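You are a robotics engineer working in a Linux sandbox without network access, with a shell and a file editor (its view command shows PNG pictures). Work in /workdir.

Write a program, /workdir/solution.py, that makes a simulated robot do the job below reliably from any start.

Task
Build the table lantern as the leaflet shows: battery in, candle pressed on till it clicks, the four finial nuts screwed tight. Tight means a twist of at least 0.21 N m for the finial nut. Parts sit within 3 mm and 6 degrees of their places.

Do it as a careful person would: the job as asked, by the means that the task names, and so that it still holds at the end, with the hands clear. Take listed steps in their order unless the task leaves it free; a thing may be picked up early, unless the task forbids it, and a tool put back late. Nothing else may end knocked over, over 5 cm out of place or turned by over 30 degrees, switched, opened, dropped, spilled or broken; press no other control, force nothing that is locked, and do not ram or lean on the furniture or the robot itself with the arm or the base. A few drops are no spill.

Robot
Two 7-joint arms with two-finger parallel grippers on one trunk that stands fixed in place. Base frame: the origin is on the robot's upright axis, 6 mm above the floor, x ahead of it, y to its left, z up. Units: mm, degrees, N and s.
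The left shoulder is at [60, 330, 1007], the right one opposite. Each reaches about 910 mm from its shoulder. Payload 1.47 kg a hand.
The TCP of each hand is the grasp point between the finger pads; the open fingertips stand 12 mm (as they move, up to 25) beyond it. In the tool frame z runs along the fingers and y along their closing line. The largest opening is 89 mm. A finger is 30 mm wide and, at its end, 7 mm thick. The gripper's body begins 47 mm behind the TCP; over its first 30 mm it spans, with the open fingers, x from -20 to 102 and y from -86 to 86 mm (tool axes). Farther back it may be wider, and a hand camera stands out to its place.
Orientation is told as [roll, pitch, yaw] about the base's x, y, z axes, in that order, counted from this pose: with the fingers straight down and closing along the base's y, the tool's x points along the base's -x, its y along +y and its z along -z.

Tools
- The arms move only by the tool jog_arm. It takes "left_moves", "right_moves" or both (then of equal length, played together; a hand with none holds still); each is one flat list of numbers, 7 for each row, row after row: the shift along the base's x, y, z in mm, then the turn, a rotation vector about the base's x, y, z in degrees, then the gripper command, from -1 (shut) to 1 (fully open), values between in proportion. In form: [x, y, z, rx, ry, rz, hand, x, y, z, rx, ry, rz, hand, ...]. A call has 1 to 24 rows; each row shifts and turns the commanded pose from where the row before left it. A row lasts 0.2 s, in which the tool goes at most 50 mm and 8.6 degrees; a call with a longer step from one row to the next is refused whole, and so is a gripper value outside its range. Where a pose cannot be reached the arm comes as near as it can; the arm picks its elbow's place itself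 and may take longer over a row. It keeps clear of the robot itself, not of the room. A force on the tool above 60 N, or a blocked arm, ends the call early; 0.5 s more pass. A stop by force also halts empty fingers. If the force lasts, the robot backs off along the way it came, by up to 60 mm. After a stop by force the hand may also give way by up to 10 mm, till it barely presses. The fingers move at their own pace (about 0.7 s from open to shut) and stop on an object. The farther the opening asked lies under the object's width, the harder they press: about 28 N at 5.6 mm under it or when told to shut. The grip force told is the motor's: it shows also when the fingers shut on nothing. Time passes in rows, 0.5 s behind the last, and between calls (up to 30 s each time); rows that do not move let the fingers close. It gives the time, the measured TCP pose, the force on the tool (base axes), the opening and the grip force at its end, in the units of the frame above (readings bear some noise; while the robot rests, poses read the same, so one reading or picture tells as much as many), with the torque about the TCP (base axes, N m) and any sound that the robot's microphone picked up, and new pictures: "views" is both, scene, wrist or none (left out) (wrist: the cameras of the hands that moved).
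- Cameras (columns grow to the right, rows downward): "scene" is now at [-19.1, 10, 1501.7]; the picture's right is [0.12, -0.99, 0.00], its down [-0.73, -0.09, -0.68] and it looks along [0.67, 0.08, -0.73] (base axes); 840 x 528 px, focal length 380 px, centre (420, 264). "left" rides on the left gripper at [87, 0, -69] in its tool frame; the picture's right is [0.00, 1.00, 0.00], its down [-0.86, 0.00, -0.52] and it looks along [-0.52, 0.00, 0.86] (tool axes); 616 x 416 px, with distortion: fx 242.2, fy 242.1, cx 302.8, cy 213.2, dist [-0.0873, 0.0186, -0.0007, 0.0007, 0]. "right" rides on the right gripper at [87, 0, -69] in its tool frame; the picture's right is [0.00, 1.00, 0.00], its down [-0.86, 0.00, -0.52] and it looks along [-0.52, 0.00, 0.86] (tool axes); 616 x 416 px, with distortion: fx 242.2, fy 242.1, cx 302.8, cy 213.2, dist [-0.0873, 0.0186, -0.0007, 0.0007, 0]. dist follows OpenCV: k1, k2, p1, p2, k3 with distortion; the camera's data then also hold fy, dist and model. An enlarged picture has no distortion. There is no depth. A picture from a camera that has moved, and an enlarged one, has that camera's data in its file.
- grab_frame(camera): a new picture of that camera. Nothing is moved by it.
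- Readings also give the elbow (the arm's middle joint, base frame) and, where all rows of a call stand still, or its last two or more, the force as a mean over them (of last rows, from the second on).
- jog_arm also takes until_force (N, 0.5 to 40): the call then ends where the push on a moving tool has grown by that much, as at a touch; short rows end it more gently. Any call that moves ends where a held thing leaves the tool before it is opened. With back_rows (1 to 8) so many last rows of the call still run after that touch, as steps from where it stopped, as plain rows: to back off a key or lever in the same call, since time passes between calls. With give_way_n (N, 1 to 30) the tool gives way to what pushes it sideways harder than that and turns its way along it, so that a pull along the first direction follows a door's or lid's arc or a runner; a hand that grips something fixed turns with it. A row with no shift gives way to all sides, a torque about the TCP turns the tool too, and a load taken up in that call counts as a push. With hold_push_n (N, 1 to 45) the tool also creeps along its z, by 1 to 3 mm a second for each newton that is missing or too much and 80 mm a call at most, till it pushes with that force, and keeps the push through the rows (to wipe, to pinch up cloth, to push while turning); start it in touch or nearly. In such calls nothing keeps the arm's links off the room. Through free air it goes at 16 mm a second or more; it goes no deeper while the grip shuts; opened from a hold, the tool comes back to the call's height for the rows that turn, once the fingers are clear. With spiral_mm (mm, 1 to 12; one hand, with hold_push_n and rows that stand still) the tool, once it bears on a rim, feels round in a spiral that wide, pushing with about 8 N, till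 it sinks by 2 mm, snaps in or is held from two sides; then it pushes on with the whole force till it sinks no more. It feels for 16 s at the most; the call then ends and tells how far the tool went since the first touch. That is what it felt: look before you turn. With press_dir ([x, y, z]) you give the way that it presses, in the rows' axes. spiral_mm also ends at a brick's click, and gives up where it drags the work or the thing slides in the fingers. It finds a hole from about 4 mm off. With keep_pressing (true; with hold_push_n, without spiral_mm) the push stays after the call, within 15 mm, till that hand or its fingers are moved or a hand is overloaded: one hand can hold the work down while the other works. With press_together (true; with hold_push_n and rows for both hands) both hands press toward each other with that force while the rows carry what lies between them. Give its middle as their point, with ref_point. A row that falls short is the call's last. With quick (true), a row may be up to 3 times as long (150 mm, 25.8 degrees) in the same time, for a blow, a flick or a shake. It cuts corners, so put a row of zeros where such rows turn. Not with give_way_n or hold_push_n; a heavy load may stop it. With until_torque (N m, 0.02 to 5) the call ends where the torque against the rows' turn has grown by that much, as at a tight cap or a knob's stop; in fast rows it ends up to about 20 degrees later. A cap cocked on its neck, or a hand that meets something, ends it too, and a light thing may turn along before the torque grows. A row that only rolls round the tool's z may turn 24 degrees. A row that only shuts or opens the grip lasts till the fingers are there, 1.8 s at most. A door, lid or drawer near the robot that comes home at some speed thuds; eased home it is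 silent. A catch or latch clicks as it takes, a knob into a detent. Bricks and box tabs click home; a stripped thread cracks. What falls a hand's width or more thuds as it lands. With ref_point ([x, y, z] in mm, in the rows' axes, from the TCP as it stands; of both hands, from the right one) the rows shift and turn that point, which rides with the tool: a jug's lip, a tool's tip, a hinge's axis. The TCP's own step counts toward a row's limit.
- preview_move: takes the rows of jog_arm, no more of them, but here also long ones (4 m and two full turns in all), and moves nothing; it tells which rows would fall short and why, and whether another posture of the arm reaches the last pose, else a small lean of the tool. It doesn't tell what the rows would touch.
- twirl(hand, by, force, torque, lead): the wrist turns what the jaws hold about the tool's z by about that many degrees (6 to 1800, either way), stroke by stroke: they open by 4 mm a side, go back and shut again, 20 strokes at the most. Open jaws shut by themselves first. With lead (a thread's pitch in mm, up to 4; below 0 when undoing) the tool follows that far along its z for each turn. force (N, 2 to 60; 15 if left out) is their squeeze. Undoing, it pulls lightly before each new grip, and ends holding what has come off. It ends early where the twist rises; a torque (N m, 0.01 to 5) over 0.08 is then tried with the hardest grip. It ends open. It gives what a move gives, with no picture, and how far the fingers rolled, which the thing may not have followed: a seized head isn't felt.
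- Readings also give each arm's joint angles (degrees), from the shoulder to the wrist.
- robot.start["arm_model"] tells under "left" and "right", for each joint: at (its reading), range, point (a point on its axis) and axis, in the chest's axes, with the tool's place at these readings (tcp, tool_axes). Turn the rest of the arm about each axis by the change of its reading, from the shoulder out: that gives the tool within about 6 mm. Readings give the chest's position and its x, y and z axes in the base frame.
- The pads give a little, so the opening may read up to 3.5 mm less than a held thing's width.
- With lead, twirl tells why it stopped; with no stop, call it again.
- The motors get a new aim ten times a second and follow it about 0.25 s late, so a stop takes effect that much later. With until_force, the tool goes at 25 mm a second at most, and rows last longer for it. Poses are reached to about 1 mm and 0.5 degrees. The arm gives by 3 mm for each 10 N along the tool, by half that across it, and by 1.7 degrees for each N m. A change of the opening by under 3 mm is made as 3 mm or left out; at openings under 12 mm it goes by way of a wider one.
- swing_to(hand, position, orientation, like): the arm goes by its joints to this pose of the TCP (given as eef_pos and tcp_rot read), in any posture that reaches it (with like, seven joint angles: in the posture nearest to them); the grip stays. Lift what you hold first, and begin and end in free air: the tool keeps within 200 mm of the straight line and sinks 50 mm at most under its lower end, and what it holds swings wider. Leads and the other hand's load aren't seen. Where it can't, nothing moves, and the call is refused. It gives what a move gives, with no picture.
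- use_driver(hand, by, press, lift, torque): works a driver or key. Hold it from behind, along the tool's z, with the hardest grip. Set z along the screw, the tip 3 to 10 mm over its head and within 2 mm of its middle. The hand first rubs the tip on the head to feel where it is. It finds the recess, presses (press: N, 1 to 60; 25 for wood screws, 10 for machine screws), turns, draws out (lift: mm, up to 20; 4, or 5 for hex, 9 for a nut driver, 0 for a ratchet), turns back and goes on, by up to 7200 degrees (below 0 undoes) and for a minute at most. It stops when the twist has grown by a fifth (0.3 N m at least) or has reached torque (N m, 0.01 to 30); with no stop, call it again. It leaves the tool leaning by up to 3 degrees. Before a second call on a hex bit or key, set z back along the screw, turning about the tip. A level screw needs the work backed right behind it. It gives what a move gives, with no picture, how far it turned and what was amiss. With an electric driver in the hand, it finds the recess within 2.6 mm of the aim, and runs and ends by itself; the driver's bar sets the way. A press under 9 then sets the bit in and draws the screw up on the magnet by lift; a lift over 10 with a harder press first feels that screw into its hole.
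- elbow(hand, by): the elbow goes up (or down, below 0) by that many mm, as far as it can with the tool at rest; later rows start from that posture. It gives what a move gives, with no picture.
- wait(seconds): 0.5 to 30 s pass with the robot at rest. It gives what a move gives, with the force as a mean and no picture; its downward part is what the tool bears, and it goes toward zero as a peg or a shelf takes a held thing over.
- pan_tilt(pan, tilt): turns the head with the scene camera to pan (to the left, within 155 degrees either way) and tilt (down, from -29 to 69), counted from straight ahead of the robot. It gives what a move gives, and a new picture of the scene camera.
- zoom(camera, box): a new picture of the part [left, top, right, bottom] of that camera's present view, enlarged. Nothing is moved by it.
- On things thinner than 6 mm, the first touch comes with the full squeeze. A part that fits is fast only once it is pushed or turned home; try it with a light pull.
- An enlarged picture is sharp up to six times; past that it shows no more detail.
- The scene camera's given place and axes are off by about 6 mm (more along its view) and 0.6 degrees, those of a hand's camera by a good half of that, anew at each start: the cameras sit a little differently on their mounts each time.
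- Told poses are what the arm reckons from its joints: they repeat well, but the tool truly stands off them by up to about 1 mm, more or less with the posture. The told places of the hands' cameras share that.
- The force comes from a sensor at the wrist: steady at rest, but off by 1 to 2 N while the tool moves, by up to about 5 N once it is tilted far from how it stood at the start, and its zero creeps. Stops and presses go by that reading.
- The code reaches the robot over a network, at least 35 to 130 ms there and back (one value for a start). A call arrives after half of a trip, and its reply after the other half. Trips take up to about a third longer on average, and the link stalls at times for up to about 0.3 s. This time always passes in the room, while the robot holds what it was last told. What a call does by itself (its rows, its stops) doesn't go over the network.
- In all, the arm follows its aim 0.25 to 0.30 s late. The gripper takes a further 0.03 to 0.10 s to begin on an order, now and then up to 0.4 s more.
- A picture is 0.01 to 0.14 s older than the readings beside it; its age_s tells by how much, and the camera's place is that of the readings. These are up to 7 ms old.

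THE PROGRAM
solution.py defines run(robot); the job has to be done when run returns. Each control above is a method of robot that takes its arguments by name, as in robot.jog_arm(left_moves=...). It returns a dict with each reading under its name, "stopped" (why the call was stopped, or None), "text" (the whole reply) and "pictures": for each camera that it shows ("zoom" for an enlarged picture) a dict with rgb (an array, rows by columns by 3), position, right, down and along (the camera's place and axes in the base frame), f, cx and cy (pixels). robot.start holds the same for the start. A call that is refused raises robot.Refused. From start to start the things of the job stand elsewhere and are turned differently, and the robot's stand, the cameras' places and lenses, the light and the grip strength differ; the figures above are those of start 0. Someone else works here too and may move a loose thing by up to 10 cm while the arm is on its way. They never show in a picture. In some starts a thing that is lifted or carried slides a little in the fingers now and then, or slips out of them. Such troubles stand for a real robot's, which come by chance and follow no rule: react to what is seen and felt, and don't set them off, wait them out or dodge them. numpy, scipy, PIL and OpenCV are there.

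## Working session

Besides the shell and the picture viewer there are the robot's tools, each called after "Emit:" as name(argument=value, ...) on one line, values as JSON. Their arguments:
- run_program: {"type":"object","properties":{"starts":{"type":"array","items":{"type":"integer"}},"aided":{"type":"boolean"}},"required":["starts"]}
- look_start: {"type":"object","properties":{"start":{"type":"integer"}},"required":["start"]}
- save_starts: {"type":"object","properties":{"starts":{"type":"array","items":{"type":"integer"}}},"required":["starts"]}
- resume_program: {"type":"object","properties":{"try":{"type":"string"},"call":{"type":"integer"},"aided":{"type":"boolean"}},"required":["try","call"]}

Start 0 reads:
t: 0.0
left_eef_pos: [330.2, 625.5, 1077.9]
left_tcp_rot: [0.0, 0.0, 0.0]
left_contact_force: [0.0, 0.0, 0.0]
left_wrist_torque: [0.0, 0.0, 0.0]
left_grip_width: 88.7
left_finger_force: 0.0
left_joint angles: [-40.7, -15.2, -6.0, 114.4, -1.6, 80.8, 133.8]
left_elbow: [36.2, 317.0, 1302.9]
right_eef_pos: [447.3, -118.9, 1020.5]
right_tcp_rot: [0.0, 0.0, 0.0]
right_contact_force: [0.0, 0.0, 0.0]
right_wrist_torque: [0.0, 0.0, 0.0]
right_grip_width: 88.7
right_finger_force: 0.0
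right_joint angles: [35.5, -7.1, -6.6, 115.9, -0.9, 71.2, -150.7]
right_elbow: [76.1, -326.1, 1304.0]
chest position: [-0.0, -0.0, 1006.9]
chest axes: [[1.0, -0.0004, 0.0], [0.0004, 1.0, 0.0], [0.0, 0.0, 1.0]]
head pan, tilt: [6.9, 47.2]
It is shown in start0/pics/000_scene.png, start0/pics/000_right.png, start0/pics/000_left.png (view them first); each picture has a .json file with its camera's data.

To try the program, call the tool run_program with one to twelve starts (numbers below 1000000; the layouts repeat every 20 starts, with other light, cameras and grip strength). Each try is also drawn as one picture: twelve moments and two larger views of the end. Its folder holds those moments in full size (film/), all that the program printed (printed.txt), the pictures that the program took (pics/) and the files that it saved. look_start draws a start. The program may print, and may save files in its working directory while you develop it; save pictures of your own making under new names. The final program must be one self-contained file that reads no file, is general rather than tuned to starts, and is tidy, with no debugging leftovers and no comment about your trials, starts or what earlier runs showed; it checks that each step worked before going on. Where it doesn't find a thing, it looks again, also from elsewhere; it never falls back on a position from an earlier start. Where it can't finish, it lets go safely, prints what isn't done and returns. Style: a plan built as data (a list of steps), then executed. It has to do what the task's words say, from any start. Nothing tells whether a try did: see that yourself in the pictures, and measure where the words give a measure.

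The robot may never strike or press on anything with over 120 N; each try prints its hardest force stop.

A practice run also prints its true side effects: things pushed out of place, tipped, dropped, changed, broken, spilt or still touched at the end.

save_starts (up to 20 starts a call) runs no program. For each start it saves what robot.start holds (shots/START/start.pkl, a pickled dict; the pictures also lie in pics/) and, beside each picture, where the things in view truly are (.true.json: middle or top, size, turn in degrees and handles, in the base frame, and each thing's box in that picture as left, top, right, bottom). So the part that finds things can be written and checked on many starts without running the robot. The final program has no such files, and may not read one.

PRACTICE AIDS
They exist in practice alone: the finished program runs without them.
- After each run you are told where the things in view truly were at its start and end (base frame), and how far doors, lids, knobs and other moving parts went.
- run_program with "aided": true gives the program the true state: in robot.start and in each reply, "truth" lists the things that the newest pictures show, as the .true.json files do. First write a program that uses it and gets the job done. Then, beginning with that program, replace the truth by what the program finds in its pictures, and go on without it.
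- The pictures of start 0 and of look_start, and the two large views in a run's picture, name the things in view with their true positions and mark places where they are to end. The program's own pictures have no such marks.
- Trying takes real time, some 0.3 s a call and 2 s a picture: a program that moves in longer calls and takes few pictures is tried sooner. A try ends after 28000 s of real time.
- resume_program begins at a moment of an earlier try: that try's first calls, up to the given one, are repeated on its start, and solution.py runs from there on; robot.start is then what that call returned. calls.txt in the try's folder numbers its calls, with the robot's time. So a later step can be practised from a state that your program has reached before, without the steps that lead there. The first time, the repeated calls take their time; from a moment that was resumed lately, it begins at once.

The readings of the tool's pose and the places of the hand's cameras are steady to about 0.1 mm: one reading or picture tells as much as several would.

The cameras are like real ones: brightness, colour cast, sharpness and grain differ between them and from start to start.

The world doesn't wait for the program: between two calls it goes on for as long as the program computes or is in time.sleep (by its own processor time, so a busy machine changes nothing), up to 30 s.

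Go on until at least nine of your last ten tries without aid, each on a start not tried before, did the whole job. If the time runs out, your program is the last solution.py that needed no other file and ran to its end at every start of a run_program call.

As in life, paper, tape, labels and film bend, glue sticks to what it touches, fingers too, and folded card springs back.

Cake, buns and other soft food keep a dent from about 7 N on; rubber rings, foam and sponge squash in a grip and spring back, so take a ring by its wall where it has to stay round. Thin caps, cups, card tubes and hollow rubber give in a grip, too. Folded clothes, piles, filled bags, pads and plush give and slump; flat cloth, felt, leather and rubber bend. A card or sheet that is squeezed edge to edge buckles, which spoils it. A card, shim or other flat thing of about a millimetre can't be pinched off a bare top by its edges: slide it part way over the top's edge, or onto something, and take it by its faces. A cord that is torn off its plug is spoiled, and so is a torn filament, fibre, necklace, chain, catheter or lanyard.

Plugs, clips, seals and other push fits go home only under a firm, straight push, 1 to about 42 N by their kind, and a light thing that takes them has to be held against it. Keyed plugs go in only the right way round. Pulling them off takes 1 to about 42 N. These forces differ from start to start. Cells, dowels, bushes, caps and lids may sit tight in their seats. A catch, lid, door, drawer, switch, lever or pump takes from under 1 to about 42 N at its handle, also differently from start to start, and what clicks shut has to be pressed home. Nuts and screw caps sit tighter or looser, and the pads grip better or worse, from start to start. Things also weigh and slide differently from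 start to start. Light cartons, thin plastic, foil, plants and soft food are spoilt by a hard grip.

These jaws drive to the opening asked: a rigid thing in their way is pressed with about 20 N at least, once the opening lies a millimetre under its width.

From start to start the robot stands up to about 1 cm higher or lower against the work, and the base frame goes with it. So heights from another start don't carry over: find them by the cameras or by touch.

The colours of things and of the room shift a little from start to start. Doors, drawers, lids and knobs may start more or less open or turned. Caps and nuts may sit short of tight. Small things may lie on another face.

```bash
cd /workdir; ls -laR . | head -50; cat start0/pics/*.json; nproc; python3 -V
```

```text
.:
total 16
drwxr-xr-x  4 agent agent 4096 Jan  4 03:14 .
drwxr-xr-x 22 root  root  4096 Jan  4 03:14 ..
drwxr-xr-x  2 agent agent 4096 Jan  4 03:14 pics
drwxr-xr-x  3 agent agent 4096 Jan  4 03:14 start0

./pics:
total 8
drwxr-xr-x 2 agent agent 4096 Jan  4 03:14 .
drwxr-xr-x 4 agent agent 4096 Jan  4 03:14 ..

./start0:
total 12
drwxr-xr-x 3 agent agent 4096 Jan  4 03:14 .
drwxr-xr-x 4 agent agent 4096 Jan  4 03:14 ..
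drwxr-xr-x 2 agent agent 4096 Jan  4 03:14 pics

./start0/pics:
total 1292
drwxr-xr-x 2 agent agent   4096 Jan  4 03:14 .
drwxr-xr-x 3 agent agent   4096 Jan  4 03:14 ..
-rw-r--r-- 1 agent agent    274 Jan  1  1970 000_left.json
-rw-r--r-- 1 agent agent 309962 Jan  1  1970 000_left.png
-rw-r--r-- 1 agent agent    268 Jan  1  1970 000_right.json
-rw-r--r-- 1 agent agent 356684 Jan  1  1970 000_right.png
-rw-r--r-- 1 agent agent    192 Jan  1  1970 000_scene.json
-rw-r--r-- 1 agent agent 628337 Jan  1  1970 000_scene.png
{"position": [243.1, 625.8, 1146.9], "right": [0.0014, 1.0, -0.0002], "down": [0.8551, -0.0011, 0.5185], "along": [0.5185, -0.0009, -0.8551], "f": 242.2, "cx": 302.8, "cy": 213.2, "fy": 242.1, "dist": [-0.0873, 0.0186, -0.0007, 0.0007, 0], "model": "radial", "age_s": 0.124}{"position": [360.5, -119.1, 1090.9], "right": [0.001, 1.0, 0.0011], "down": [0.855, -0.0015, 0.5186], "along": [0.5186, 0.0005, -0.855], "f": 242.2, "cx": 302.8, "cy": 213.2, "fy": 242.1, "dist": [-0.0873, 0.0186, -0.0007, 0.0007, 0], "model": "radial", "age_s": 0.1}{"position": [-19.1, 10.0, 1501.7], "right": [0.12, -0.9928, 0.0], "down": [-0.7283, -0.088, -0.6796], "along": [0.6747, 0.0815, -0.7336], "f": 380.4, "cx": 420.0, "cy": 264.0, "age_s": 0.115}2
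Python 3.13.15
```

View /workdir/start0/pics/000_scene.png

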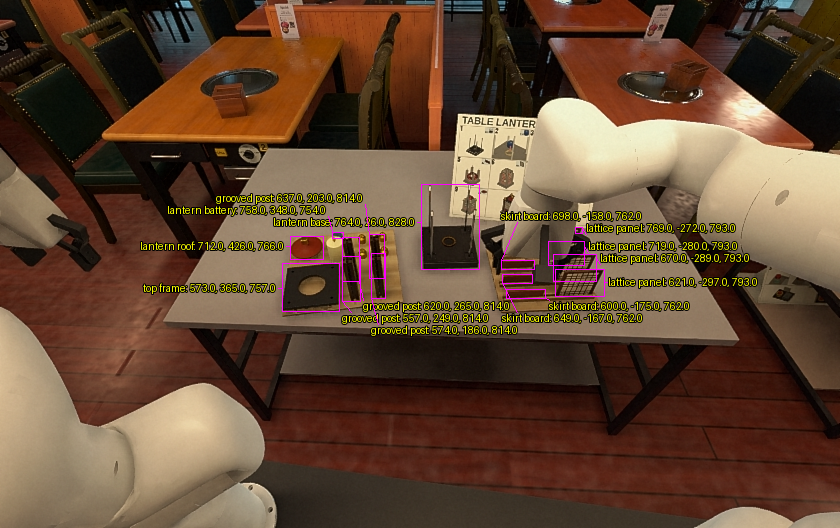

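View /workdir/start0/pics/000_right.png

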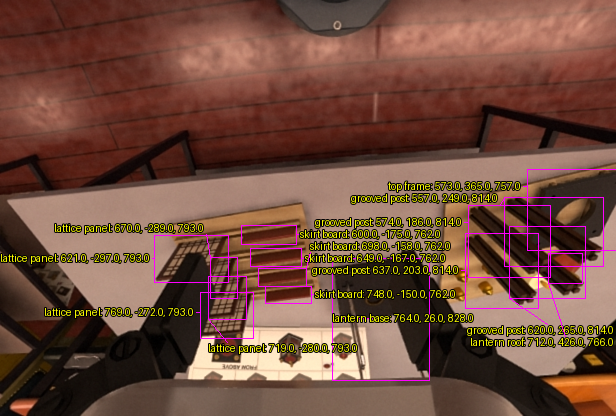

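View /workdir/start0/pics/000_left.png

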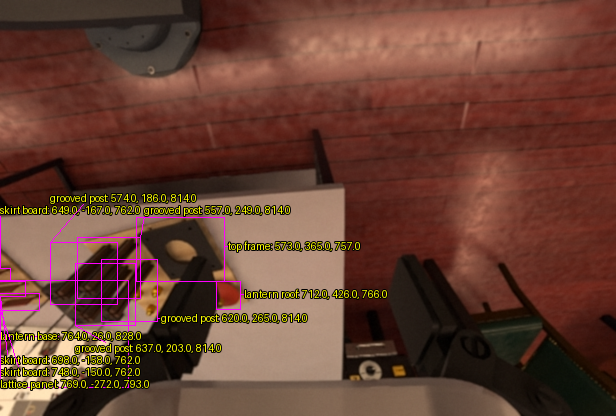

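Emit:
save_starts(starts=[0,1,2,3,4,5,6,7,8,9,10,11,12,13,14,15,16,17,18,19])

```text
shots/0: start.pkl, pics/000_scene.true.json, pics/000_right.true.json, pics/000_left.true.json
shots/1: start.pkl, pics/000_scene.true.json, pics/000_right.true.json, pics/000_left.true.json
shots/2: start.pkl, pics/000_scene.true.json, pics/000_right.true.json, pics/000_left.true.json
shots/3: start.pkl, pics/000_scene.true.json, pics/000_right.true.json, pics/000_left.true.json
shots/4: start.pkl, pics/000_scene.true.json, pics/000_right.true.json, pics/000_left.true.json
shots/5: start.pkl, pics/000_scene.true.json, pics/000_right.true.json, pics/000_left.true.json
shots/6: start.pkl, pics/000_scene.true.json, pics/000_right.true.json, pics/000_left.true.json
shots/7: start.pkl, pics/000_scene.true.json, pics/000_right.true.json, pics/000_left.true.json
shots/8: start.pkl, pics/000_scene.true.json, pics/000_right.true.json, pics/000_left.true.json
shots/9: start.pkl, pics/000_scene.true.json, pics/000_right.true.json, pics/000_left.true.json
shots/10: start.pkl, pics/000_scene.true.json, pics/000_right.true.json, pics/000_left.true.json
shots/11: start.pkl, pics/000_scene.true.json, pics/000_right.true.json, pics/000_left.true.json
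shots/12: start.pkl, pics/000_scene.true.json, pics/000_right.true.json, pics/000_left.true.json
shots/13: start.pkl, pics/000_scene.true.json, pics/000_right.true.json, pics/000_left.true.json
shots/14: start.pkl, pics/000_scene.true.json, pics/000_right.true.json, pics/000_left.true.json
shots/15: start.pkl, pics/000_scene.true.json, pics/000_right.true.json, pics/000_left.true.json
shots/16: start.pkl, pics/000_scene.true.json, pics/000_right.true.json, pics/000_left.true.json
shots/17: start.pkl, pics/000_scene.true.json, pics/000_right.true.json, pics/000_left.true.json
shots/18: start.pkl, pics/000_scene.true.json, pics/000_right.true.json, pics/000_left.true.json
shots/19: start.pkl, pics/000_scene.true.json, pics/000_right.true.json, pics/000_left.true.json
```

Emit:
look_start(start=1)

```text
t: 0.0
left_eef_pos: [339.7, 615.8, 1022.1]
left_tcp_rot: [-0.1, 0.1, -0.1]
left_contact_force: [0.0, 0.0, 0.0]
left_wrist_torque: [0.0, 0.0, 0.0]
left_grip_width: 89.0
left_finger_force: 0.0
left_joint angles: [-37.9, -15.1, -6.9, 123.3, -1.9, 71.8, 136.0]
left_elbow: [36.0, 319.0, 1303.1]
right_eef_pos: [444.7, -130.2, 1008.8]
right_tcp_rot: [0.0, 0.0, -0.1]
right_contact_force: [0.0, 0.0, 0.0]
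right_wrist_torque: [0.0, 0.0, 0.0]
right_grip_width: 89.0
right_finger_force: 0.1
right_joint angles: [45.8, -8.7, -17.2, 119.1, -2.7, 69.3, -150.2]
right_elbow: [74.9, -337.2, 1304.1]
chest position: [-0.1, 0.0, 1007.0]
chest axes: [[1.0, 0.0, 0.0], [0.0, 1.0, 0.0], [0.0, 0.0, 1.0]]
head pan, tilt: [-2.0, 46.7]
pictures: runs/002_start1/pics/000_scene.png, runs/002_start1/pics/000_right.png, runs/002_start1/pics/000_left.png
```

```bash
cd /workdir; ls shots/0 shots/0/pics; cat shots/0/pics/000_scene.true.json; echo; python3 -c "
import pickle
s=pickle.load(open('shots/0/start.pkl','rb'))
for k,v in s.items():
    if k=='pictures':
        for c,p in v.items(): print(c,{a:(b if a!='rgb' else b.shape) for a,b in p.items()})
    else: print(k,repr(v))
"
```

```text
shots/0:
pics
start.pkl

shots/0/pics:
000_left.json
000_left.png
000_left.true.json
000_right.json
000_right.png
000_right.true.json
000_scene.json
000_scene.png
000_scene.true.json
{"time_s": 0.0, "things": [{"name": "lantern base", "centre": [764.0, 26.0, 828.0], "size": [150.0, 150.0, 188.0], "yaw": -81.0, "tilt": 0, "foot_top_z": [734.0, 922.0], "box": [421, 184, 479, 269]}, {"name": "lantern battery", "centre": [758.0, 348.0, 754.0], "size": [30.0, 30.0, 21.0], "yaw": -75.0, "tilt": 0, "foot_top_z": [744.0, 765.0], "box": [332, 232, 343, 238]}, {"name": "grooved post", "centre": [620.0, 265.0, 814.0], "size": [22.0, 22.0, 140.0], "yaw": -75.0, "tilt": 0, "foot_top_z": [744.0, 884.0], "box": [342, 237, 359, 281]}, {"name": "skirt board", "centre": [600.0, -175.0, 762.0], "size": [91.0, 5.0, 36.0], "yaw": -80.0, "tilt": 0, "foot_top_z": [744.0, 780.0], "box": [506, 289, 545, 298]}, {"name": "lattice panel", "centre": [621.0, -297.0, 793.0], "size": [91.0, 5.0, 99.0], "yaw": -80.0, "tilt": 0, "foot_top_z":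 [744.0, 843.0], "box": [555, 269, 604, 296]}, {"name": "grooved post", "centre": [637.0, 203.0, 814.0], "size": [22.0, 22.0, 140.0], "yaw": -75.0, "tilt": 0, "foot_top_z": [744.0, 884.0], "box": [369, 234, 384, 278]}, {"name": "skirt board", "centre": [649.0, -167.0, 762.0], "size": [91.0, 5.0, 36.0], "yaw": -80.0, "tilt": 0, "foot_top_z": [744.0, 780.0], "box": [502, 274, 532, 283]}, {"name": "lattice panel", "centre": [670.0, -289.0, 793.0], "size": [91.0, 5.0, 99.0], "yaw": -80.0, "tilt": 0, "foot_top_z": [744.0, 843.0], "box": [553, 254, 596, 281]}, {"name": "grooved post", "centre": [557.0, 249.0, 814.0], "size": [22.0, 22.0, 140.0], "yaw": -75.0, "tilt": 0, "foot_top_z": [744.0, 884.0], "box": [342, 256, 360, 301]}, {"name": "skirt board", "centre": [698.0, -158.0, 762.0], "size": [91.0, 5.0, 36.0], "yaw": -80.0, "tilt": 0, "foot_top_z": [744.0, 780.0], "box": [501, 260, 534, 269]}, {"name": "lattice panel", "centre": [719.0, -280.0, 793.0], "size": [91.0, 5.0, 99.0], "yaw": -80.0, "tilt": 0, "foot_top_z": [744.0, 843.0], "box": [548, 241, 584, 265]}, {"name": "grooved post", "centre": [574.0, 186.0, 814.0], "size": [22.0, 22.0, 140.0], "yaw": -75.0, "tilt": 0, "foot_top_z": [744.0, 884.0], "box": [371, 253, 385, 298]}, {"name": "skirt board", "centre": [748.0, -150.0, 762.0], "size": [91.0, 5.0, 36.0], "yaw": -80.0, "tilt": 0, "foot_top_z": [744.0, 780.0]}, {"name": "lattice panel", "centre": [769.0, -272.0, 793.0], "size": [91.0, 5.0, 99.0], "yaw": -80.0, "tilt": 0, "foot_top_z": [744.0, 843.0], "box": [575, 227, 582, 233]}, {"name": "top frame", "centre": [573.0, 365.0, 757.0], "size": [136.0, 136.0, 10.0], "yaw": -75.0, "tilt": 0, "foot_top_z": [752.0, 762.0], "box": [282, 263, 339, 311]}, {"name": "lantern roof", "centre": [712.0, 426.0, 766.0], "size": [90.0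, 90.0, 44.0], "yaw": -75.0, "tilt": 0, "foot_top_z": [744.0, 788.0], "box": [290, 236, 323, 259]}]}
stopped None
text 't: 0.0\nleft_eef_pos: [330.2, 625.5, 1077.9]\nleft_tcp_rot: [0.0, 0.0, 0.0]\nleft_contact_force: [0.0, 0.0, 0.0]\nleft_wrist_torque: [0.0, 0.0, 0.0]\nleft_grip_width: 88.7\nleft_finger_force: 0.0\nleft_joint angles: [-40.7, -15.2, -6.0, 114.4, -1.6, 80.8, 133.8]\nleft_elbow: [36.2, 317.0, 1302.9]\nright_eef_pos: [447.3, -118.9, 1020.5]\nright_tcp_rot: [0.0, 0.0, 0.0]\nright_contact_force: [0.0, 0.0, 0.0]\nright_wrist_torque: [0.0, 0.0, 0.0]\nright_grip_width: 88.7\nright_finger_force: 0.0\nright_joint angles: [35.5, -7.1, -6.6, 115.9, -0.9, 71.2, -150.7]\nright_elbow: [76.1, -326.1, 1304.0]\nchest position: [-0.0, -0.0, 1006.9]\nchest axes: [[1.0, -0.0004, 0.0], [0.0004, 1.0, 0.0], [0.0, 0.0, 1.0]]\nhead pan, tilt: [6.9, 47.2]'
t 0.0
left_eef_pos [330.2, 625.5, 1077.9]
left_tcp_rot [0.0, 0.0, 0.0]
left_contact_force [0.0, 0.0, 0.0]
left_wrist_torque [0.0, 0.0, 0.0]
left_grip_width 88.7
left_finger_force 0.0
left_joint angles [-40.7, -15.2, -6.0, 114.4, -1.6, 80.8, 133.8]
left_elbow [36.2, 317.0, 1302.9]
right_eef_pos [447.3, -118.9, 1020.5]
right_tcp_rot [0.0, 0.0, 0.0]
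right_contact_force [0.0, 0.0, 0.0]
right_wrist_torque [0.0, 0.0, 0.0]
right_grip_width 88.7
right_finger_force 0.0
right_joint angles [35.5, -7.1, -6.6, 115.9, -0.9, 71.2, -150.7]
right_elbow [76.1, -326.1, 1304.0]
chest position [-0.0, -0.0, 1006.9]
chest axes [[1.0, -0.0004, 0.0], [0.0004, 1.0, 0.0], [0.0, 0.0, 1.0]]
head pan, tilt [6.9, 47.2]
scene {'position': array([ -19.1,   10. , 1501.7]), 'right': array([ 0.12  , -0.9928,  0.    ]), 'down': array([-0.7283, -0.088 , -0.6796]), 'along': array([ 0.6747,  0.0815, -0.7336]), 'f': 380.4, 'cx': 420.0, 'cy': 264.0, 'age_s': 0.115, 'rgb': (528, 840, 3)}
right {'position': array([ 360.5, -119.1, 1090.9]), 'right': array([0.001 , 1.    , 0.0011]), 'down': array([ 0.855 , -0.0015,  0.5186]), 'along': array([ 5.186e-01,  5.000e-04, -8.550e-01]), 'f': 242.2, 'cx': 302.8, 'cy': 213.2, 'fy': 242.1, 'dist': array([-0.0873,  0.0186, -0.0007,  0.0007,  0.    ]), 'model': 'radial', 'age_s': 0.1, 'rgb': (416, 616, 3)}
left {'position': array([ 243.1,  625.8, 1146.9]), 'right': array([ 1.4e-03,  1.0e+00, -2.0e-04]), 'down': array([ 0.8551, -0.0011,  0.5185]), 'along': array([ 0.5185, -0.0009, -0.8551]), 'f': 242.2, 'cx': 302.8, 'cy': 213.2, 'fy': 242.1, 'dist': array([-0.0873,  0.0186, -0.0007,  0.0007,  0.    ]), 'model': 'radial', 'age_s': 0.124, 'rgb': (416, 616, 3)}
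arm_model {'left': {'at': [-40.7, -15.23, -5.97, 114.4, -1.57, 80.79, 133.77], 'range': [[-175.0, 175.0], [-116.0, 118.0], [-175.0, 175.0], [-3.0, 181.0], [-175.0, 175.0], [-95.0, 178.0], [-175.0, 175.0]], 'point': [[60.0, 330.0, 0.0], [60.0, 330.0, 0.0], [1.7, 279.8, 282.7], [36.3, 316.8, 296.4], [277.3, 571.3, 317.8], [277.3, 571.3, 317.8], [329.9, 626.1, 220.8]], 'axis': [[0.0, 0.0, -1.0], [-0.652, 0.7582, 0.0], [0.1991, 0.1712, -0.9649], [-0.7247, 0.6886, -0.0273], [-0.6831, -0.7125, 0.1608], [-0.7219, 0.692, -0.0003], [0.0003, 0.0008, 1.0]], 'slides': [False, False, False, False, False, False, False], 'tcp': [329.8, 626.0, 71.0], 'tool_axes': [[-1.0, 0.0003, 0.0003], [0.0003, 1.0, -0.0008], [-0.0003, -0.0008, -1.0]]}, 'right': {'at': [35.55, -7.13, -6.56, 115.88, -0.86, 71.2, -150.66], 'range': [[-175.0, 175.0], [-116.0, 118.0], [-175.0, 175.0], [-3.0, 181.0], [-175.0, 175.0], [-95.0, 178.0], [-175.0, 175.0]], 'point': [[60.0, -330.0, 0.0], [60.0, -330.0, 0.0], [30.4, -351.2, 290.7], [76.0, -325.9, 297.2], [381.0, -156.0, 260.2], [381.0, -156.0, 260.2], [447.3, -118.8, 163.2]], 'axis': [[0.0, 0.0, 1.0], [-0.5814, 0.8136, 0.0], [-0.101, -0.0722, 0.9923], [-0.4853, 0.8742, 0.0142], [0.8255, 0.4635, -0.3222], [-0.4896, 0.872, 0.0], [0.0001, 0.0001, -1.0]], 'slides': [False, False, False, False, False, False, False], 'tcp': [447.4, -118.7, 13.4], 'tool_axes': [[-1.0, 0.0004, -0.0001], [0.0004, 1.0, 0.0001], [0.0001, 0.0001, -1.0]]}}
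```

View /workdir/runs/002_start1/pics/000_scene.png

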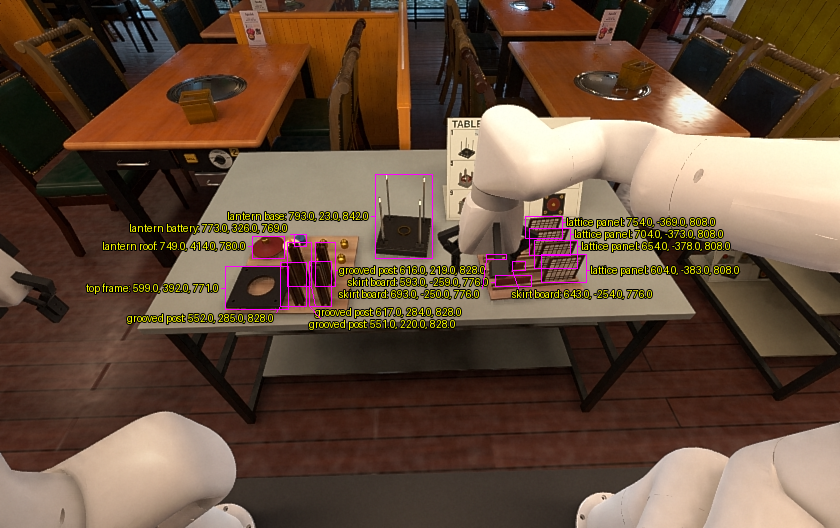

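```bash
cd /workdir; python3 -c "
import json,pickle
for i in range(20):
    th={}
    for c in ['scene','left','right']:
        for t in json.load(open(f'shots/{i}/pics/000_{c}.true.json'))['things']:
            th[(t['name'],tuple(t['centre']))]=t
    s=pickle.load(open(f'shots/{i}/start.pkl','rb'))
    print(i,s['left_eef_pos'],s['right_eef_pos'],s['head pan, tilt'])
    names=sorted(set(k[0] for k in th))
    for n in names:
        print('   ',n,[(tuple(int(x) for x in k[1]),int(t['yaw']),t['tilt']) for k,t in th.items() if k[0]==n], [t['size'] for k,t in th.items() if k[0]==n][0])
" | head -120
python3 -c "
from PIL import Image
W=Image.new('RGB',(4*520,5*270))
for i in range(20):
    im=Image.open(f'/workdir/shots/{i}/pics/000_scene.png').crop((160,90,680,360))
    W.paste(im,((i%4)*520,(i//4)*270))
W.save('/tmp/all.png')
"
```

```text
0 [330.2, 625.5, 1077.9] [447.3, -118.9, 1020.5] [6.9, 47.2]
    grooved post [((620, 265, 814), -75, 0), ((637, 203, 814), -75, 0), ((557, 249, 814), -75, 0), ((574, 186, 814), -75, 0)] [22.0, 22.0, 140.0]
    lantern base [((764, 26, 828), -81, 0)] [150.0, 150.0, 188.0]
    lantern battery [((758, 348, 754), -75, 0)] [30.0, 30.0, 21.0]
    lantern roof [((712, 426, 766), -75, 0)] [90.0, 90.0, 44.0]
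    lattice panel [((621, -297, 793), -80, 0), ((670, -289, 793), -80, 0), ((719, -280, 793), -80, 0), ((769, -272, 793), -80, 0)] [91.0, 5.0, 99.0]
    skirt board [((600, -175, 762), -80, 0), ((649, -167, 762), -80, 0), ((698, -158, 762), -80, 0), ((748, -150, 762), -80, 0)] [91.0, 5.0, 36.0]
    top frame [((573, 365, 757), -75, 0)] [136.0, 136.0, 10.0]
1 [339.7, 615.8, 1022.1] [444.7, -130.2, 1008.8] [-2.0, 46.7]
    grooved post [((617, 284, 828), -91, 0), ((616, 219, 828), -91, 0), ((552, 285, 828), -91, 0), ((551, 220, 828), -91, 0)] [22.0, 22.0, 140.0]
    lantern base [((793, 23, 842), -98, 0)] [150.0, 150.0, 188.0]
    lantern battery [((773, 326, 769), -91, 0)] [30.0, 30.0, 21.0]
    lantern roof [((749, 414, 780), -91, 0)] [90.0, 90.0, 44.0]
    lattice panel [((604, -383, 808), -85, 0), ((654, -378, 808), -85, 0), ((704, -373, 808), -85, 0), ((754, -369, 808), -85, 0)] [91.0, 5.0, 99.0]
    skirt board [((593, -259, 776), -85, 0), ((643, -254, 776), -85, 0), ((693, -250, 776), -85, 0), ((742, -245, 776), -85, 0)] [91.0, 5.0, 36.0]
    top frame [((599, 392, 771), -91, 0)] [136.0, 136.0, 10.0]
2 [308.1, 644.2, 1060.0] [486.8, -620.8, 1021.0] [-0.5, 37.1]
    grooved post [((615, 354, 822), -89, 0), ((616, 289, 822), -89, 0), ((550, 354, 822), -89, 0), ((551, 289, 822), -89, 0)] [22.0, 22.0, 140.0]
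    lantern base [((770, 110, 836), -91, 0)] [150.0, 150.0, 188.0]
    lantern battery [((770, 401, 762), -89, 0)] [30.0, 30.0, 21.0]
    lantern roof [((744, 488, 774), -89, 0)] [90.0, 90.0, 44.0]
    lattice panel [((623, -326, 801), -75, 0), ((671, -313, 801), -75, 0), ((719, -300, 801), -75, 0), ((767, -287, 801), -75, 0)] [91.0, 5.0, 99.0]
    skirt board [((590, -206, 770), -75, 0), ((638, -193, 770), -75, 0), ((687, -180, 770), -75, 0), ((735, -167, 770), -75, 0)] [91.0, 5.0, 36.0]
    top frame [((594, 462, 765), -89, 0)] [136.0, 136.0, 10.0]
3 [331.9, 624.3, 1037.9] [439.1, -146.7, 996.6] [4.0, 46.5]
    grooved post [((623, 317, 811), -98, 0), ((614, 252, 811), -98, 0), ((559, 326, 811), -98, 0), ((550, 262, 811), -98, 0)] [22.0, 22.0, 140.0]
    lantern base [((770, 25, 825), -89, 0)] [150.0, 150.0, 188.0]
    lantern battery [((783, 339, 751), -98, 0)] [30.0, 30.0, 21.0]
    lantern roof [((771, 428, 763), -98, 0)] [90.0, 90.0, 44.0]
    lattice panel [((598, -354, 790), -82, 0), ((647, -347, 790), -82, 0), ((697, -340, 790), -82, 0), ((746, -332, 790), -82, 0)] [91.0, 5.0, 99.0]
    skirt board [((580, -232, 759), -82, 0), ((629, -224, 759), -82, 0), ((679, -217, 759), -82, 0), ((728, -210, 759), -82, 0)] [91.0, 5.0, 36.0]
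    top frame [((619, 426, 754), -98, 0)] [136.0, 136.0, 10.0]
4 [411.8, 280.8, 1041.9] [384.8, -74.0, 1061.4] [3.5, 46.9]
    grooved post [((625, 302, 822), -85, 0), ((631, 237, 822), -85, 0), ((561, 296, 822), -85, 0), ((566, 231, 822), -85, 0)] [22.0, 22.0, 140.0]
    lantern base [((761, 54, 836), -77, 0)] [150.0, 150.0, 188.0]
    lantern battery [((776, 360, 763), -85, 0)] [30.0, 30.0, 21.0]
    lantern roof [((743, 445, 774), -85, 0)] [90.0, 90.0, 44.0]
    lattice panel [((581, -278, 802), -95, 0), ((631, -282, 802), -95, 0), ((681, -286, 802), -95, 0), ((731, -291, 802), -95, 0)] [91.0, 5.0, 99.0]
    skirt board [((592, -154, 770), -95, 0), ((642, -159, 770), -95, 0), ((692, -163, 770), -95, 0), ((741, -167, 770), -95, 0)] [91.0, 5.0, 36.0]
    top frame [((596, 408, 765), -85, 0)] [136.0, 136.0, 10.0]
5 [367.6, 281.3, 1092.8] [489.2, -616.9, 1018.3] [17.1, 39.8]
    grooved post [((611, 343, 826), -82, 0), ((620, 278, 826), -82, 0), ((547, 334, 826), -82, 0), ((556, 269, 826), -82, 0)] [22.0, 22.0, 140.0]
    lantern base [((789, 110, 840), -82, 0)] [150.0, 150.0, 188.0]
    lantern battery [((759, 409, 766), -82, 0)] [30.0, 30.0, 21.0]
    lantern roof [((722, 491, 778), -82, 0)] [90.0, 90.0, 44.0]
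    lattice panel [((602, -270, 805), -94, 0), ((652, -274, 805), -94, 0), ((702, -278, 805), -94, 0), ((752, -281, 805), -94, 0)] [91.0, 5.0, 99.0]
    skirt board [((611, -147, 774), -94, 0), ((661, -150, 774), -94, 0), ((711, -154, 774), -94, 0), ((761, -158, 774), -94, 0)] [91.0, 5.0, 36.0]
    top frame [((577, 447, 769), -82, 0)] [136.0, 136.0, 10.0]
6 [333.9, 622.8, 1023.0] [461.0, -654.9, 996.5] [-2.1, 40.4]
    grooved post [((627, 295, 826), -91, 0), ((626, 230, 826), -91, 0), ((562, 296, 826), -91, 0), ((561, 231, 826), -91, 0)] [22.0, 22.0, 140.0]
    lantern base [((760, 31, 840), -82, 0)] [150.0, 150.0, 188.0]
    lantern battery [((783, 338, 766), -91, 0)] [30.0, 30.0, 21.0]
    lantern roof [((759, 425, 778), -91, 0)] [90.0, 90.0, 44.0]
    lattice panel [((581, -348, 805), -88, 0), ((631, -346, 805), -88, 0), ((681, -344, 805), -88, 0), ((731, -342, 805), -88, 0)] [91.0, 5.0, 99.0]
    skirt board [((577, -224, 774), -88, 0), ((627, -222, 774), -88, 0), ((677, -220, 774), -88, 0), ((727, -219, 774), -88, 0)] [91.0, 5.0, 36.0]
    top frame [((609, 403, 769), -91, 0)] [136.0, 136.0, 10.0]
7 [324.2, 631.2, 1048.0] [379.2, -572.1, 1095.7] [10.2, 48.6]
    grooved post [((635, 308, 830), -82, 0), ((644, 243, 830), -82, 0), ((571, 299, 830), -82, 0), ((579, 235, 830), -82, 0)] [22.0, 22.0, 140.0]
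    lantern base [((766, 23, 844), -89, 0)] [150.0, 150.0, 188.0]
    lantern battery [((783, 373, 770), -82, 0)] [30.0, 30.0, 21.0]
    lantern roof [((746, 456, 782), -82, 0)] [90.0, 90.0, 44.0]
    lattice panel [((579, -274, 809), -101, 0), ((628, -284, 809), -101, 0), ((678, -293, 809), -101, 0), ((727, -303, 809), -101, 0)] [91.0, 5.0, 99.0]
    skirt board [((603, -153, 778), -101, 0), ((652, -162, 778), -101, 0), ((701, -172, 778), -101, 0), ((750, -181, 778), -101, 0)] [91.0, 5.0, 36.0]
    top frame [((601, 412, 773), -82, 0)] [136.0, 136.0, 10.0]
8 [333.2, 623.2, 1009.6] [461.3, -654.5, 1039.1] [2.8, 53.2]
    grooved post [((598, 286, 815), -83, 0), ((606, 221, 815), -83, 0), ((533, 278, 815), -83, 0), ((541, 213, 815), -83, 0)] [22.0, 22.0, 140.0]
    lantern base [((744, 46, 830), -79, 0)] [150.0, 150.0, 188.0]
    lantern battery [((746, 350, 756), -83, 0)] [30.0, 30.0, 21.0]
    lantern roof [((710, 433, 767), -83, 0)] [90.0, 90.0, 44.0]
    lattice panel [((597, -351, 795), -93, 0), ((647, -353, 795), -93, 0), ((697, -356, 795), -93, 0), ((747, -358, 795), -93, 0)] [91.0, 5.0, 99.0]
    skirt board [((604, -227, 763), -93, 0), ((654, -229, 763), -93, 0), ((704, -232, 763), -93, 0), ((754, -235, 763), -93, 0)] [91.0, 5.0, 36.0]
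    top frame [((564, 390, 758), -83, 0)] [136.0, 136.0, 10.0]
9 [526.5, 375.7, 1001.0] [455.6, -81.9, 998.6] [6.4, 42.3]
    grooved post [((624, 336, 813), -86, 0), ((628, 272, 813), -86, 0), ((559, 332, 813), -86, 0), ((563, 267, 813), -86, 0)] [22.0, 22.0, 140.0]
    lantern base [((800, 96, 827), -88, 0)] [150.0, 150.0, 188.0]
    lantern battery [((775, 392, 753), -86, 0)] [30.0, 30.0, 21.0]
    lantern roof [((744, 477, 765), -86, 0)] [90.0, 90.0, 44.0]
    lattice panel [((609, -327, 792), -79, 0), ((658, -317, 792), -79, 0), ((707, -307, 792), -79, 0), ((756, -297, 792), -79, 0)] [91.0, 5.0, 99.0]
    skirt board [((584, -206, 761), -79, 0), ((633, -196, 761), -79, 0), ((682, -186, 761), -79, 0), ((731, -176, 761), -79, 0)] [91.0, 5.0, 36.0]
    top frame [((596, 443, 756), -86, 0)] [136.0, 136.0, 10.0]
10 [453.1, 282.1, 993.8] [375.6, -109.0, 1069.5] [9.0, 48.1]
    grooved post [((636, 316, 816), -91, 0), ((635, 251, 816), -91, 0), ((571, 317, 816), -91, 0), ((570, 252, 816), -91, 0)] [22.0, 22.0, 140.0]
    lantern base [((759, 40, 830), -74, 0)] [150.0, 150.0, 188.0]
    lantern battery [((791, 360, 757), -91, 0)] [30.0, 30.0, 21.0]
    lantern roof [((767, 447, 768), -91, 0)] [90.0, 90.0, 44.0]
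    lattice panel [((585, -278, 796), -106, 0), ((633, -292, 796), -106, 0), ((681, -305, 796), -106, 0), ((730, -318, 796), -106, 0)] [91.0, 5.0, 99.0]
    skirt board [((618, -159, 764), -106, 0), ((666, -172, 764), -106, 0), ((715, -186, 764), -106, 0), ((763, -199, 764), -106, 0)] [91.0, 5.0, 36.0]
    top frame [((617, 425, 759), -91, 0)] [136.0, 136.0, 10.0]
11 [335.5, 620.5, 1047.9] [431.8, -166.9, 1021.7] [-1.8, 47.8]
    grooved post [((612, 275, 813), -90, 0), ((612, 210, 813), -90, 0), ((547, 275, 813), -90, 0), ((547, 210, 813), -90, 0)] [22.0, 22.0, 140.0]
    lantern base [((762, 49, 827), -87, 0)] [150.0, 150.0, 188.0]
    lantern battery [((767, 320, 753), -90, 0)] [30.0, 30.0, 21.0]
    lantern roof [((742, 407, 765), -90, 0)] [90.0, 90.0, 44.0]
    lattice panel [((584, -350, 792), -94, 0), ((634, -353, 792), -94, 0), ((684, -356, 792), -94, 0), ((734, -360, 792), -94, 0)] [91.0, 5.0, 99.0]
    skirt board [((592, -226, 761), -94, 0), ((642, -229, 761), -94, 0), ((692, -233, 761), -94, 0), ((742, -236, 761), -94, 0)] [91.0, 5.0, 36.0]
    top frame [((592, 383, 756), -90, 0)] [136.0, 136.0, 10.0]
12 [340.2, 616.8, 1063.0] [446.0, -124.8, 1003.3] [-2.0, 37.5]
    grooved post [((634, 293, 822), -92, 0), ((631, 228, 822), -92, 0), ((569, 295, 822), -92, 0), ((566, 230, 822), -92, 0)] [22.0, 22.0, 140.0]
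    lantern base [((781, 27, 836), -91, 0)] [150.0, 150.0, 188.0]
    lantern battery [((790, 331, 763), -92, 0)] [30.0, 30.0, 21.0]
    lantern roof [((769, 419, 774), -92, 0)] [90.0, 90.0, 44.0]
    lattice panel [((589, -402, 802), -81, 0), ((639, -395, 802), -81, 0), ((688, -387, 802), -81, 0), ((738, -380, 802), -81, 0)] [91.0, 5.0, 99.0]
    skirt board [((571, -280, 770), -81, 0), ((620, -272, 770), -81, 0), ((670, -265, 770), -81, 0), ((719, -257, 770), -81, 0)] [91.0, 5.0, 36.0]
    top frame [((618, 401, 765), -92, 0)] [136.0, 136.0, 10.0]
13 [323.9, 631.1, 1017.5] [439.0, -145.2, 1032.9] [3.5, 46.1]
    grooved post [((624, 286, 828), -82, 0), ((633, 222, 828), -82, 0), ((559, 277, 828), -82, 0), ((569, 213, 828), -82, 0)] [22.0, 22.0, 140.0]
    lantern base [((750, 76, 842), -82, 0)] [150.0, 150.0, 188.0]
    lantern battery [((771, 353, 769), -82, 0)] [30.0, 30.0, 21.0]
    lantern roof [((733, 436, 780), -82, 0)] [90.0, 90.0, 44.0]
    lattice panel [((590, -297, 808), -96, 0), ((640, -303, 808), -96, 0), ((689, -308, 808), -96, 0), ((739, -313, 808), -96, 0)] [91.0, 5.0, 99.0]
    skirt board [((603, -174, 776), -96, 0), ((652, -179, 776), -96, 0), ((702, -184, 776), -96, 0), ((752, -190, 776), -96, 0)] [91.0, 5.0, 36.0]
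    top frame [((588, 390, 771), -82, 0)] [136.0, 136.0, 10.0]
14 [420.0, 193.8, 1084.9] [444.9, -126.9, 1055.7] [5.5, 45.9]
    grooved post [((615, 300, 825), -90, 0), ((615, 235, 825), -90, 0), ((550, 300, 825), -90, 0), ((550, 235, 825), -90, 0)] [22.0, 22.0, 140.0]
    lantern base [((781, 46, 839), -85, 0)] [150.0, 150.0, 188.0]
    lantern battery [((771, 344, 765), -90, 0)] [30.0, 30.0, 21.0]
    lantern roof [((746, 431, 777), -90, 0)] [90.0, 90.0, 44.0]
    lattice panel [((585, -292, 804), -84, 0), ((635, -287, 804), -84, 0), ((685, -282, 804), -84, 0), ((734, -277, 804), -84, 0)] [91.0, 5.0, 99.0]
    skirt board [((572, -169, 773), -84, 0), ((622, -164, 773), -84, 0), ((672, -158, 773), -84, 0), ((721, -153, 773), -84, 0)] [91.0, 5.0, 36.0]
    top frame [((596, 408, 768), -90, 0)] [136.0, 136.0, 10.0]
```

View /tmp/all.png

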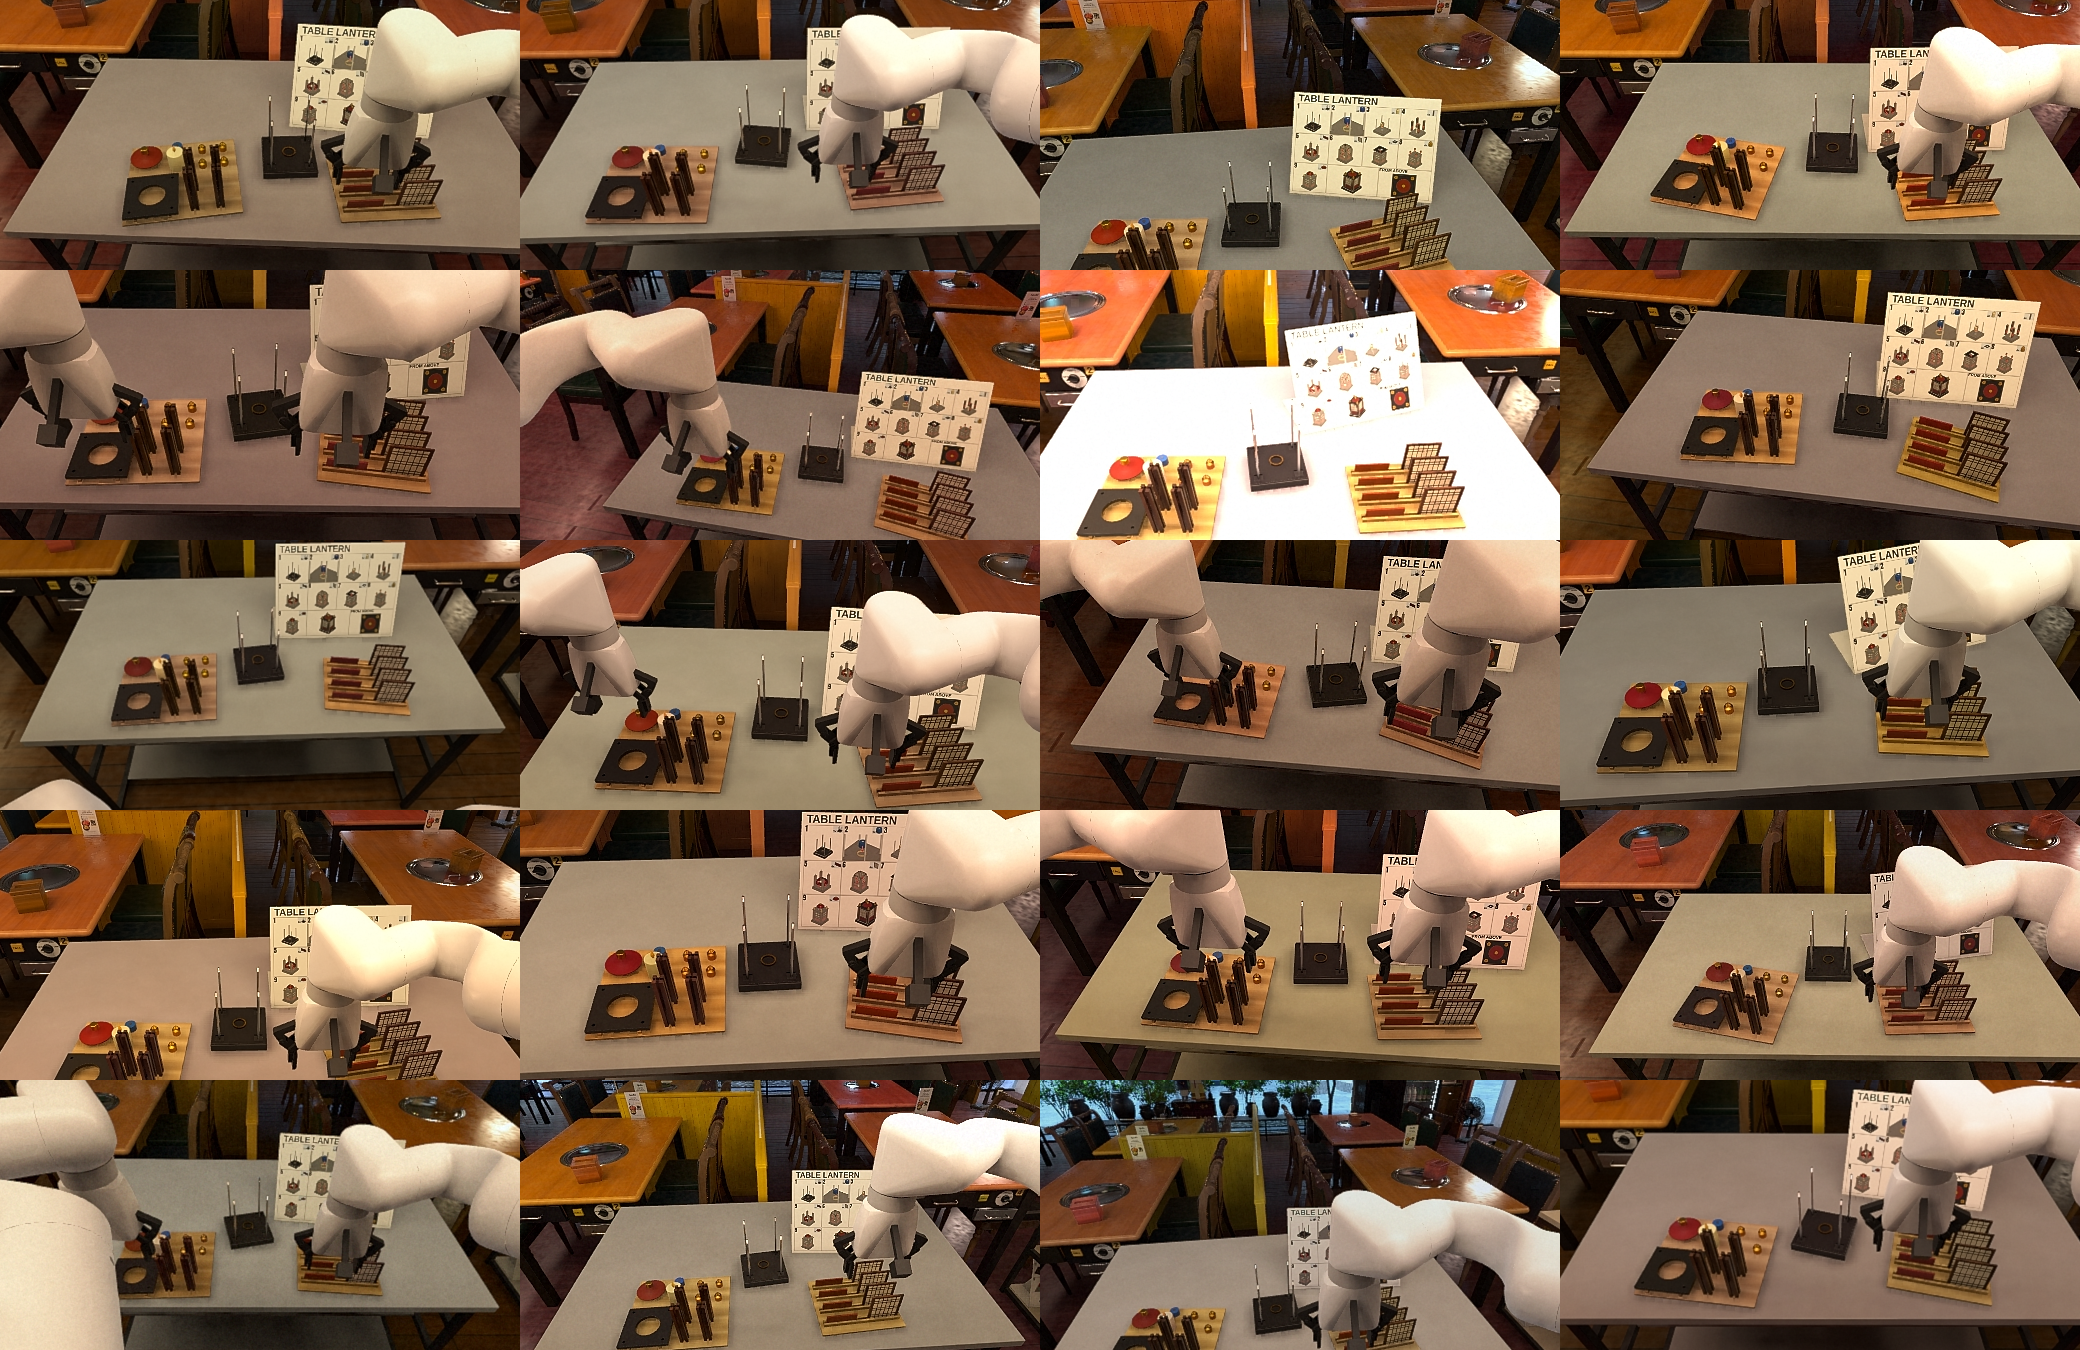

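```bash
cd /workdir; cat > solution.py <<'EOF'
import numpy as np
from PIL import Image
def run(robot):
    def z(name, box, cam='scene'):
        r = robot.zoom(camera=cam, box=box)
        p = r['pictures']['zoom']
        print(name, {k:(v if k!='rgb' else v.shape) for k,v in p.items()})
        Image.fromarray(p['rgb']).save(name+'.png')
        return r
    r=z('leaf',[470,110,660,240])
    print(r['text'])
    z('leaf1',[480,115,570,185])
    z('leaf2',[555,115,650,185])
    z('leaf3',[480,165,570,235])
    z('leaf4',[555,165,650,235])
    z('tray',[270,195,410,295])
    z('base',[410,170,510,270])
    z('rack',[485,220,625,330])
EOF
```

```text
(no output)
```

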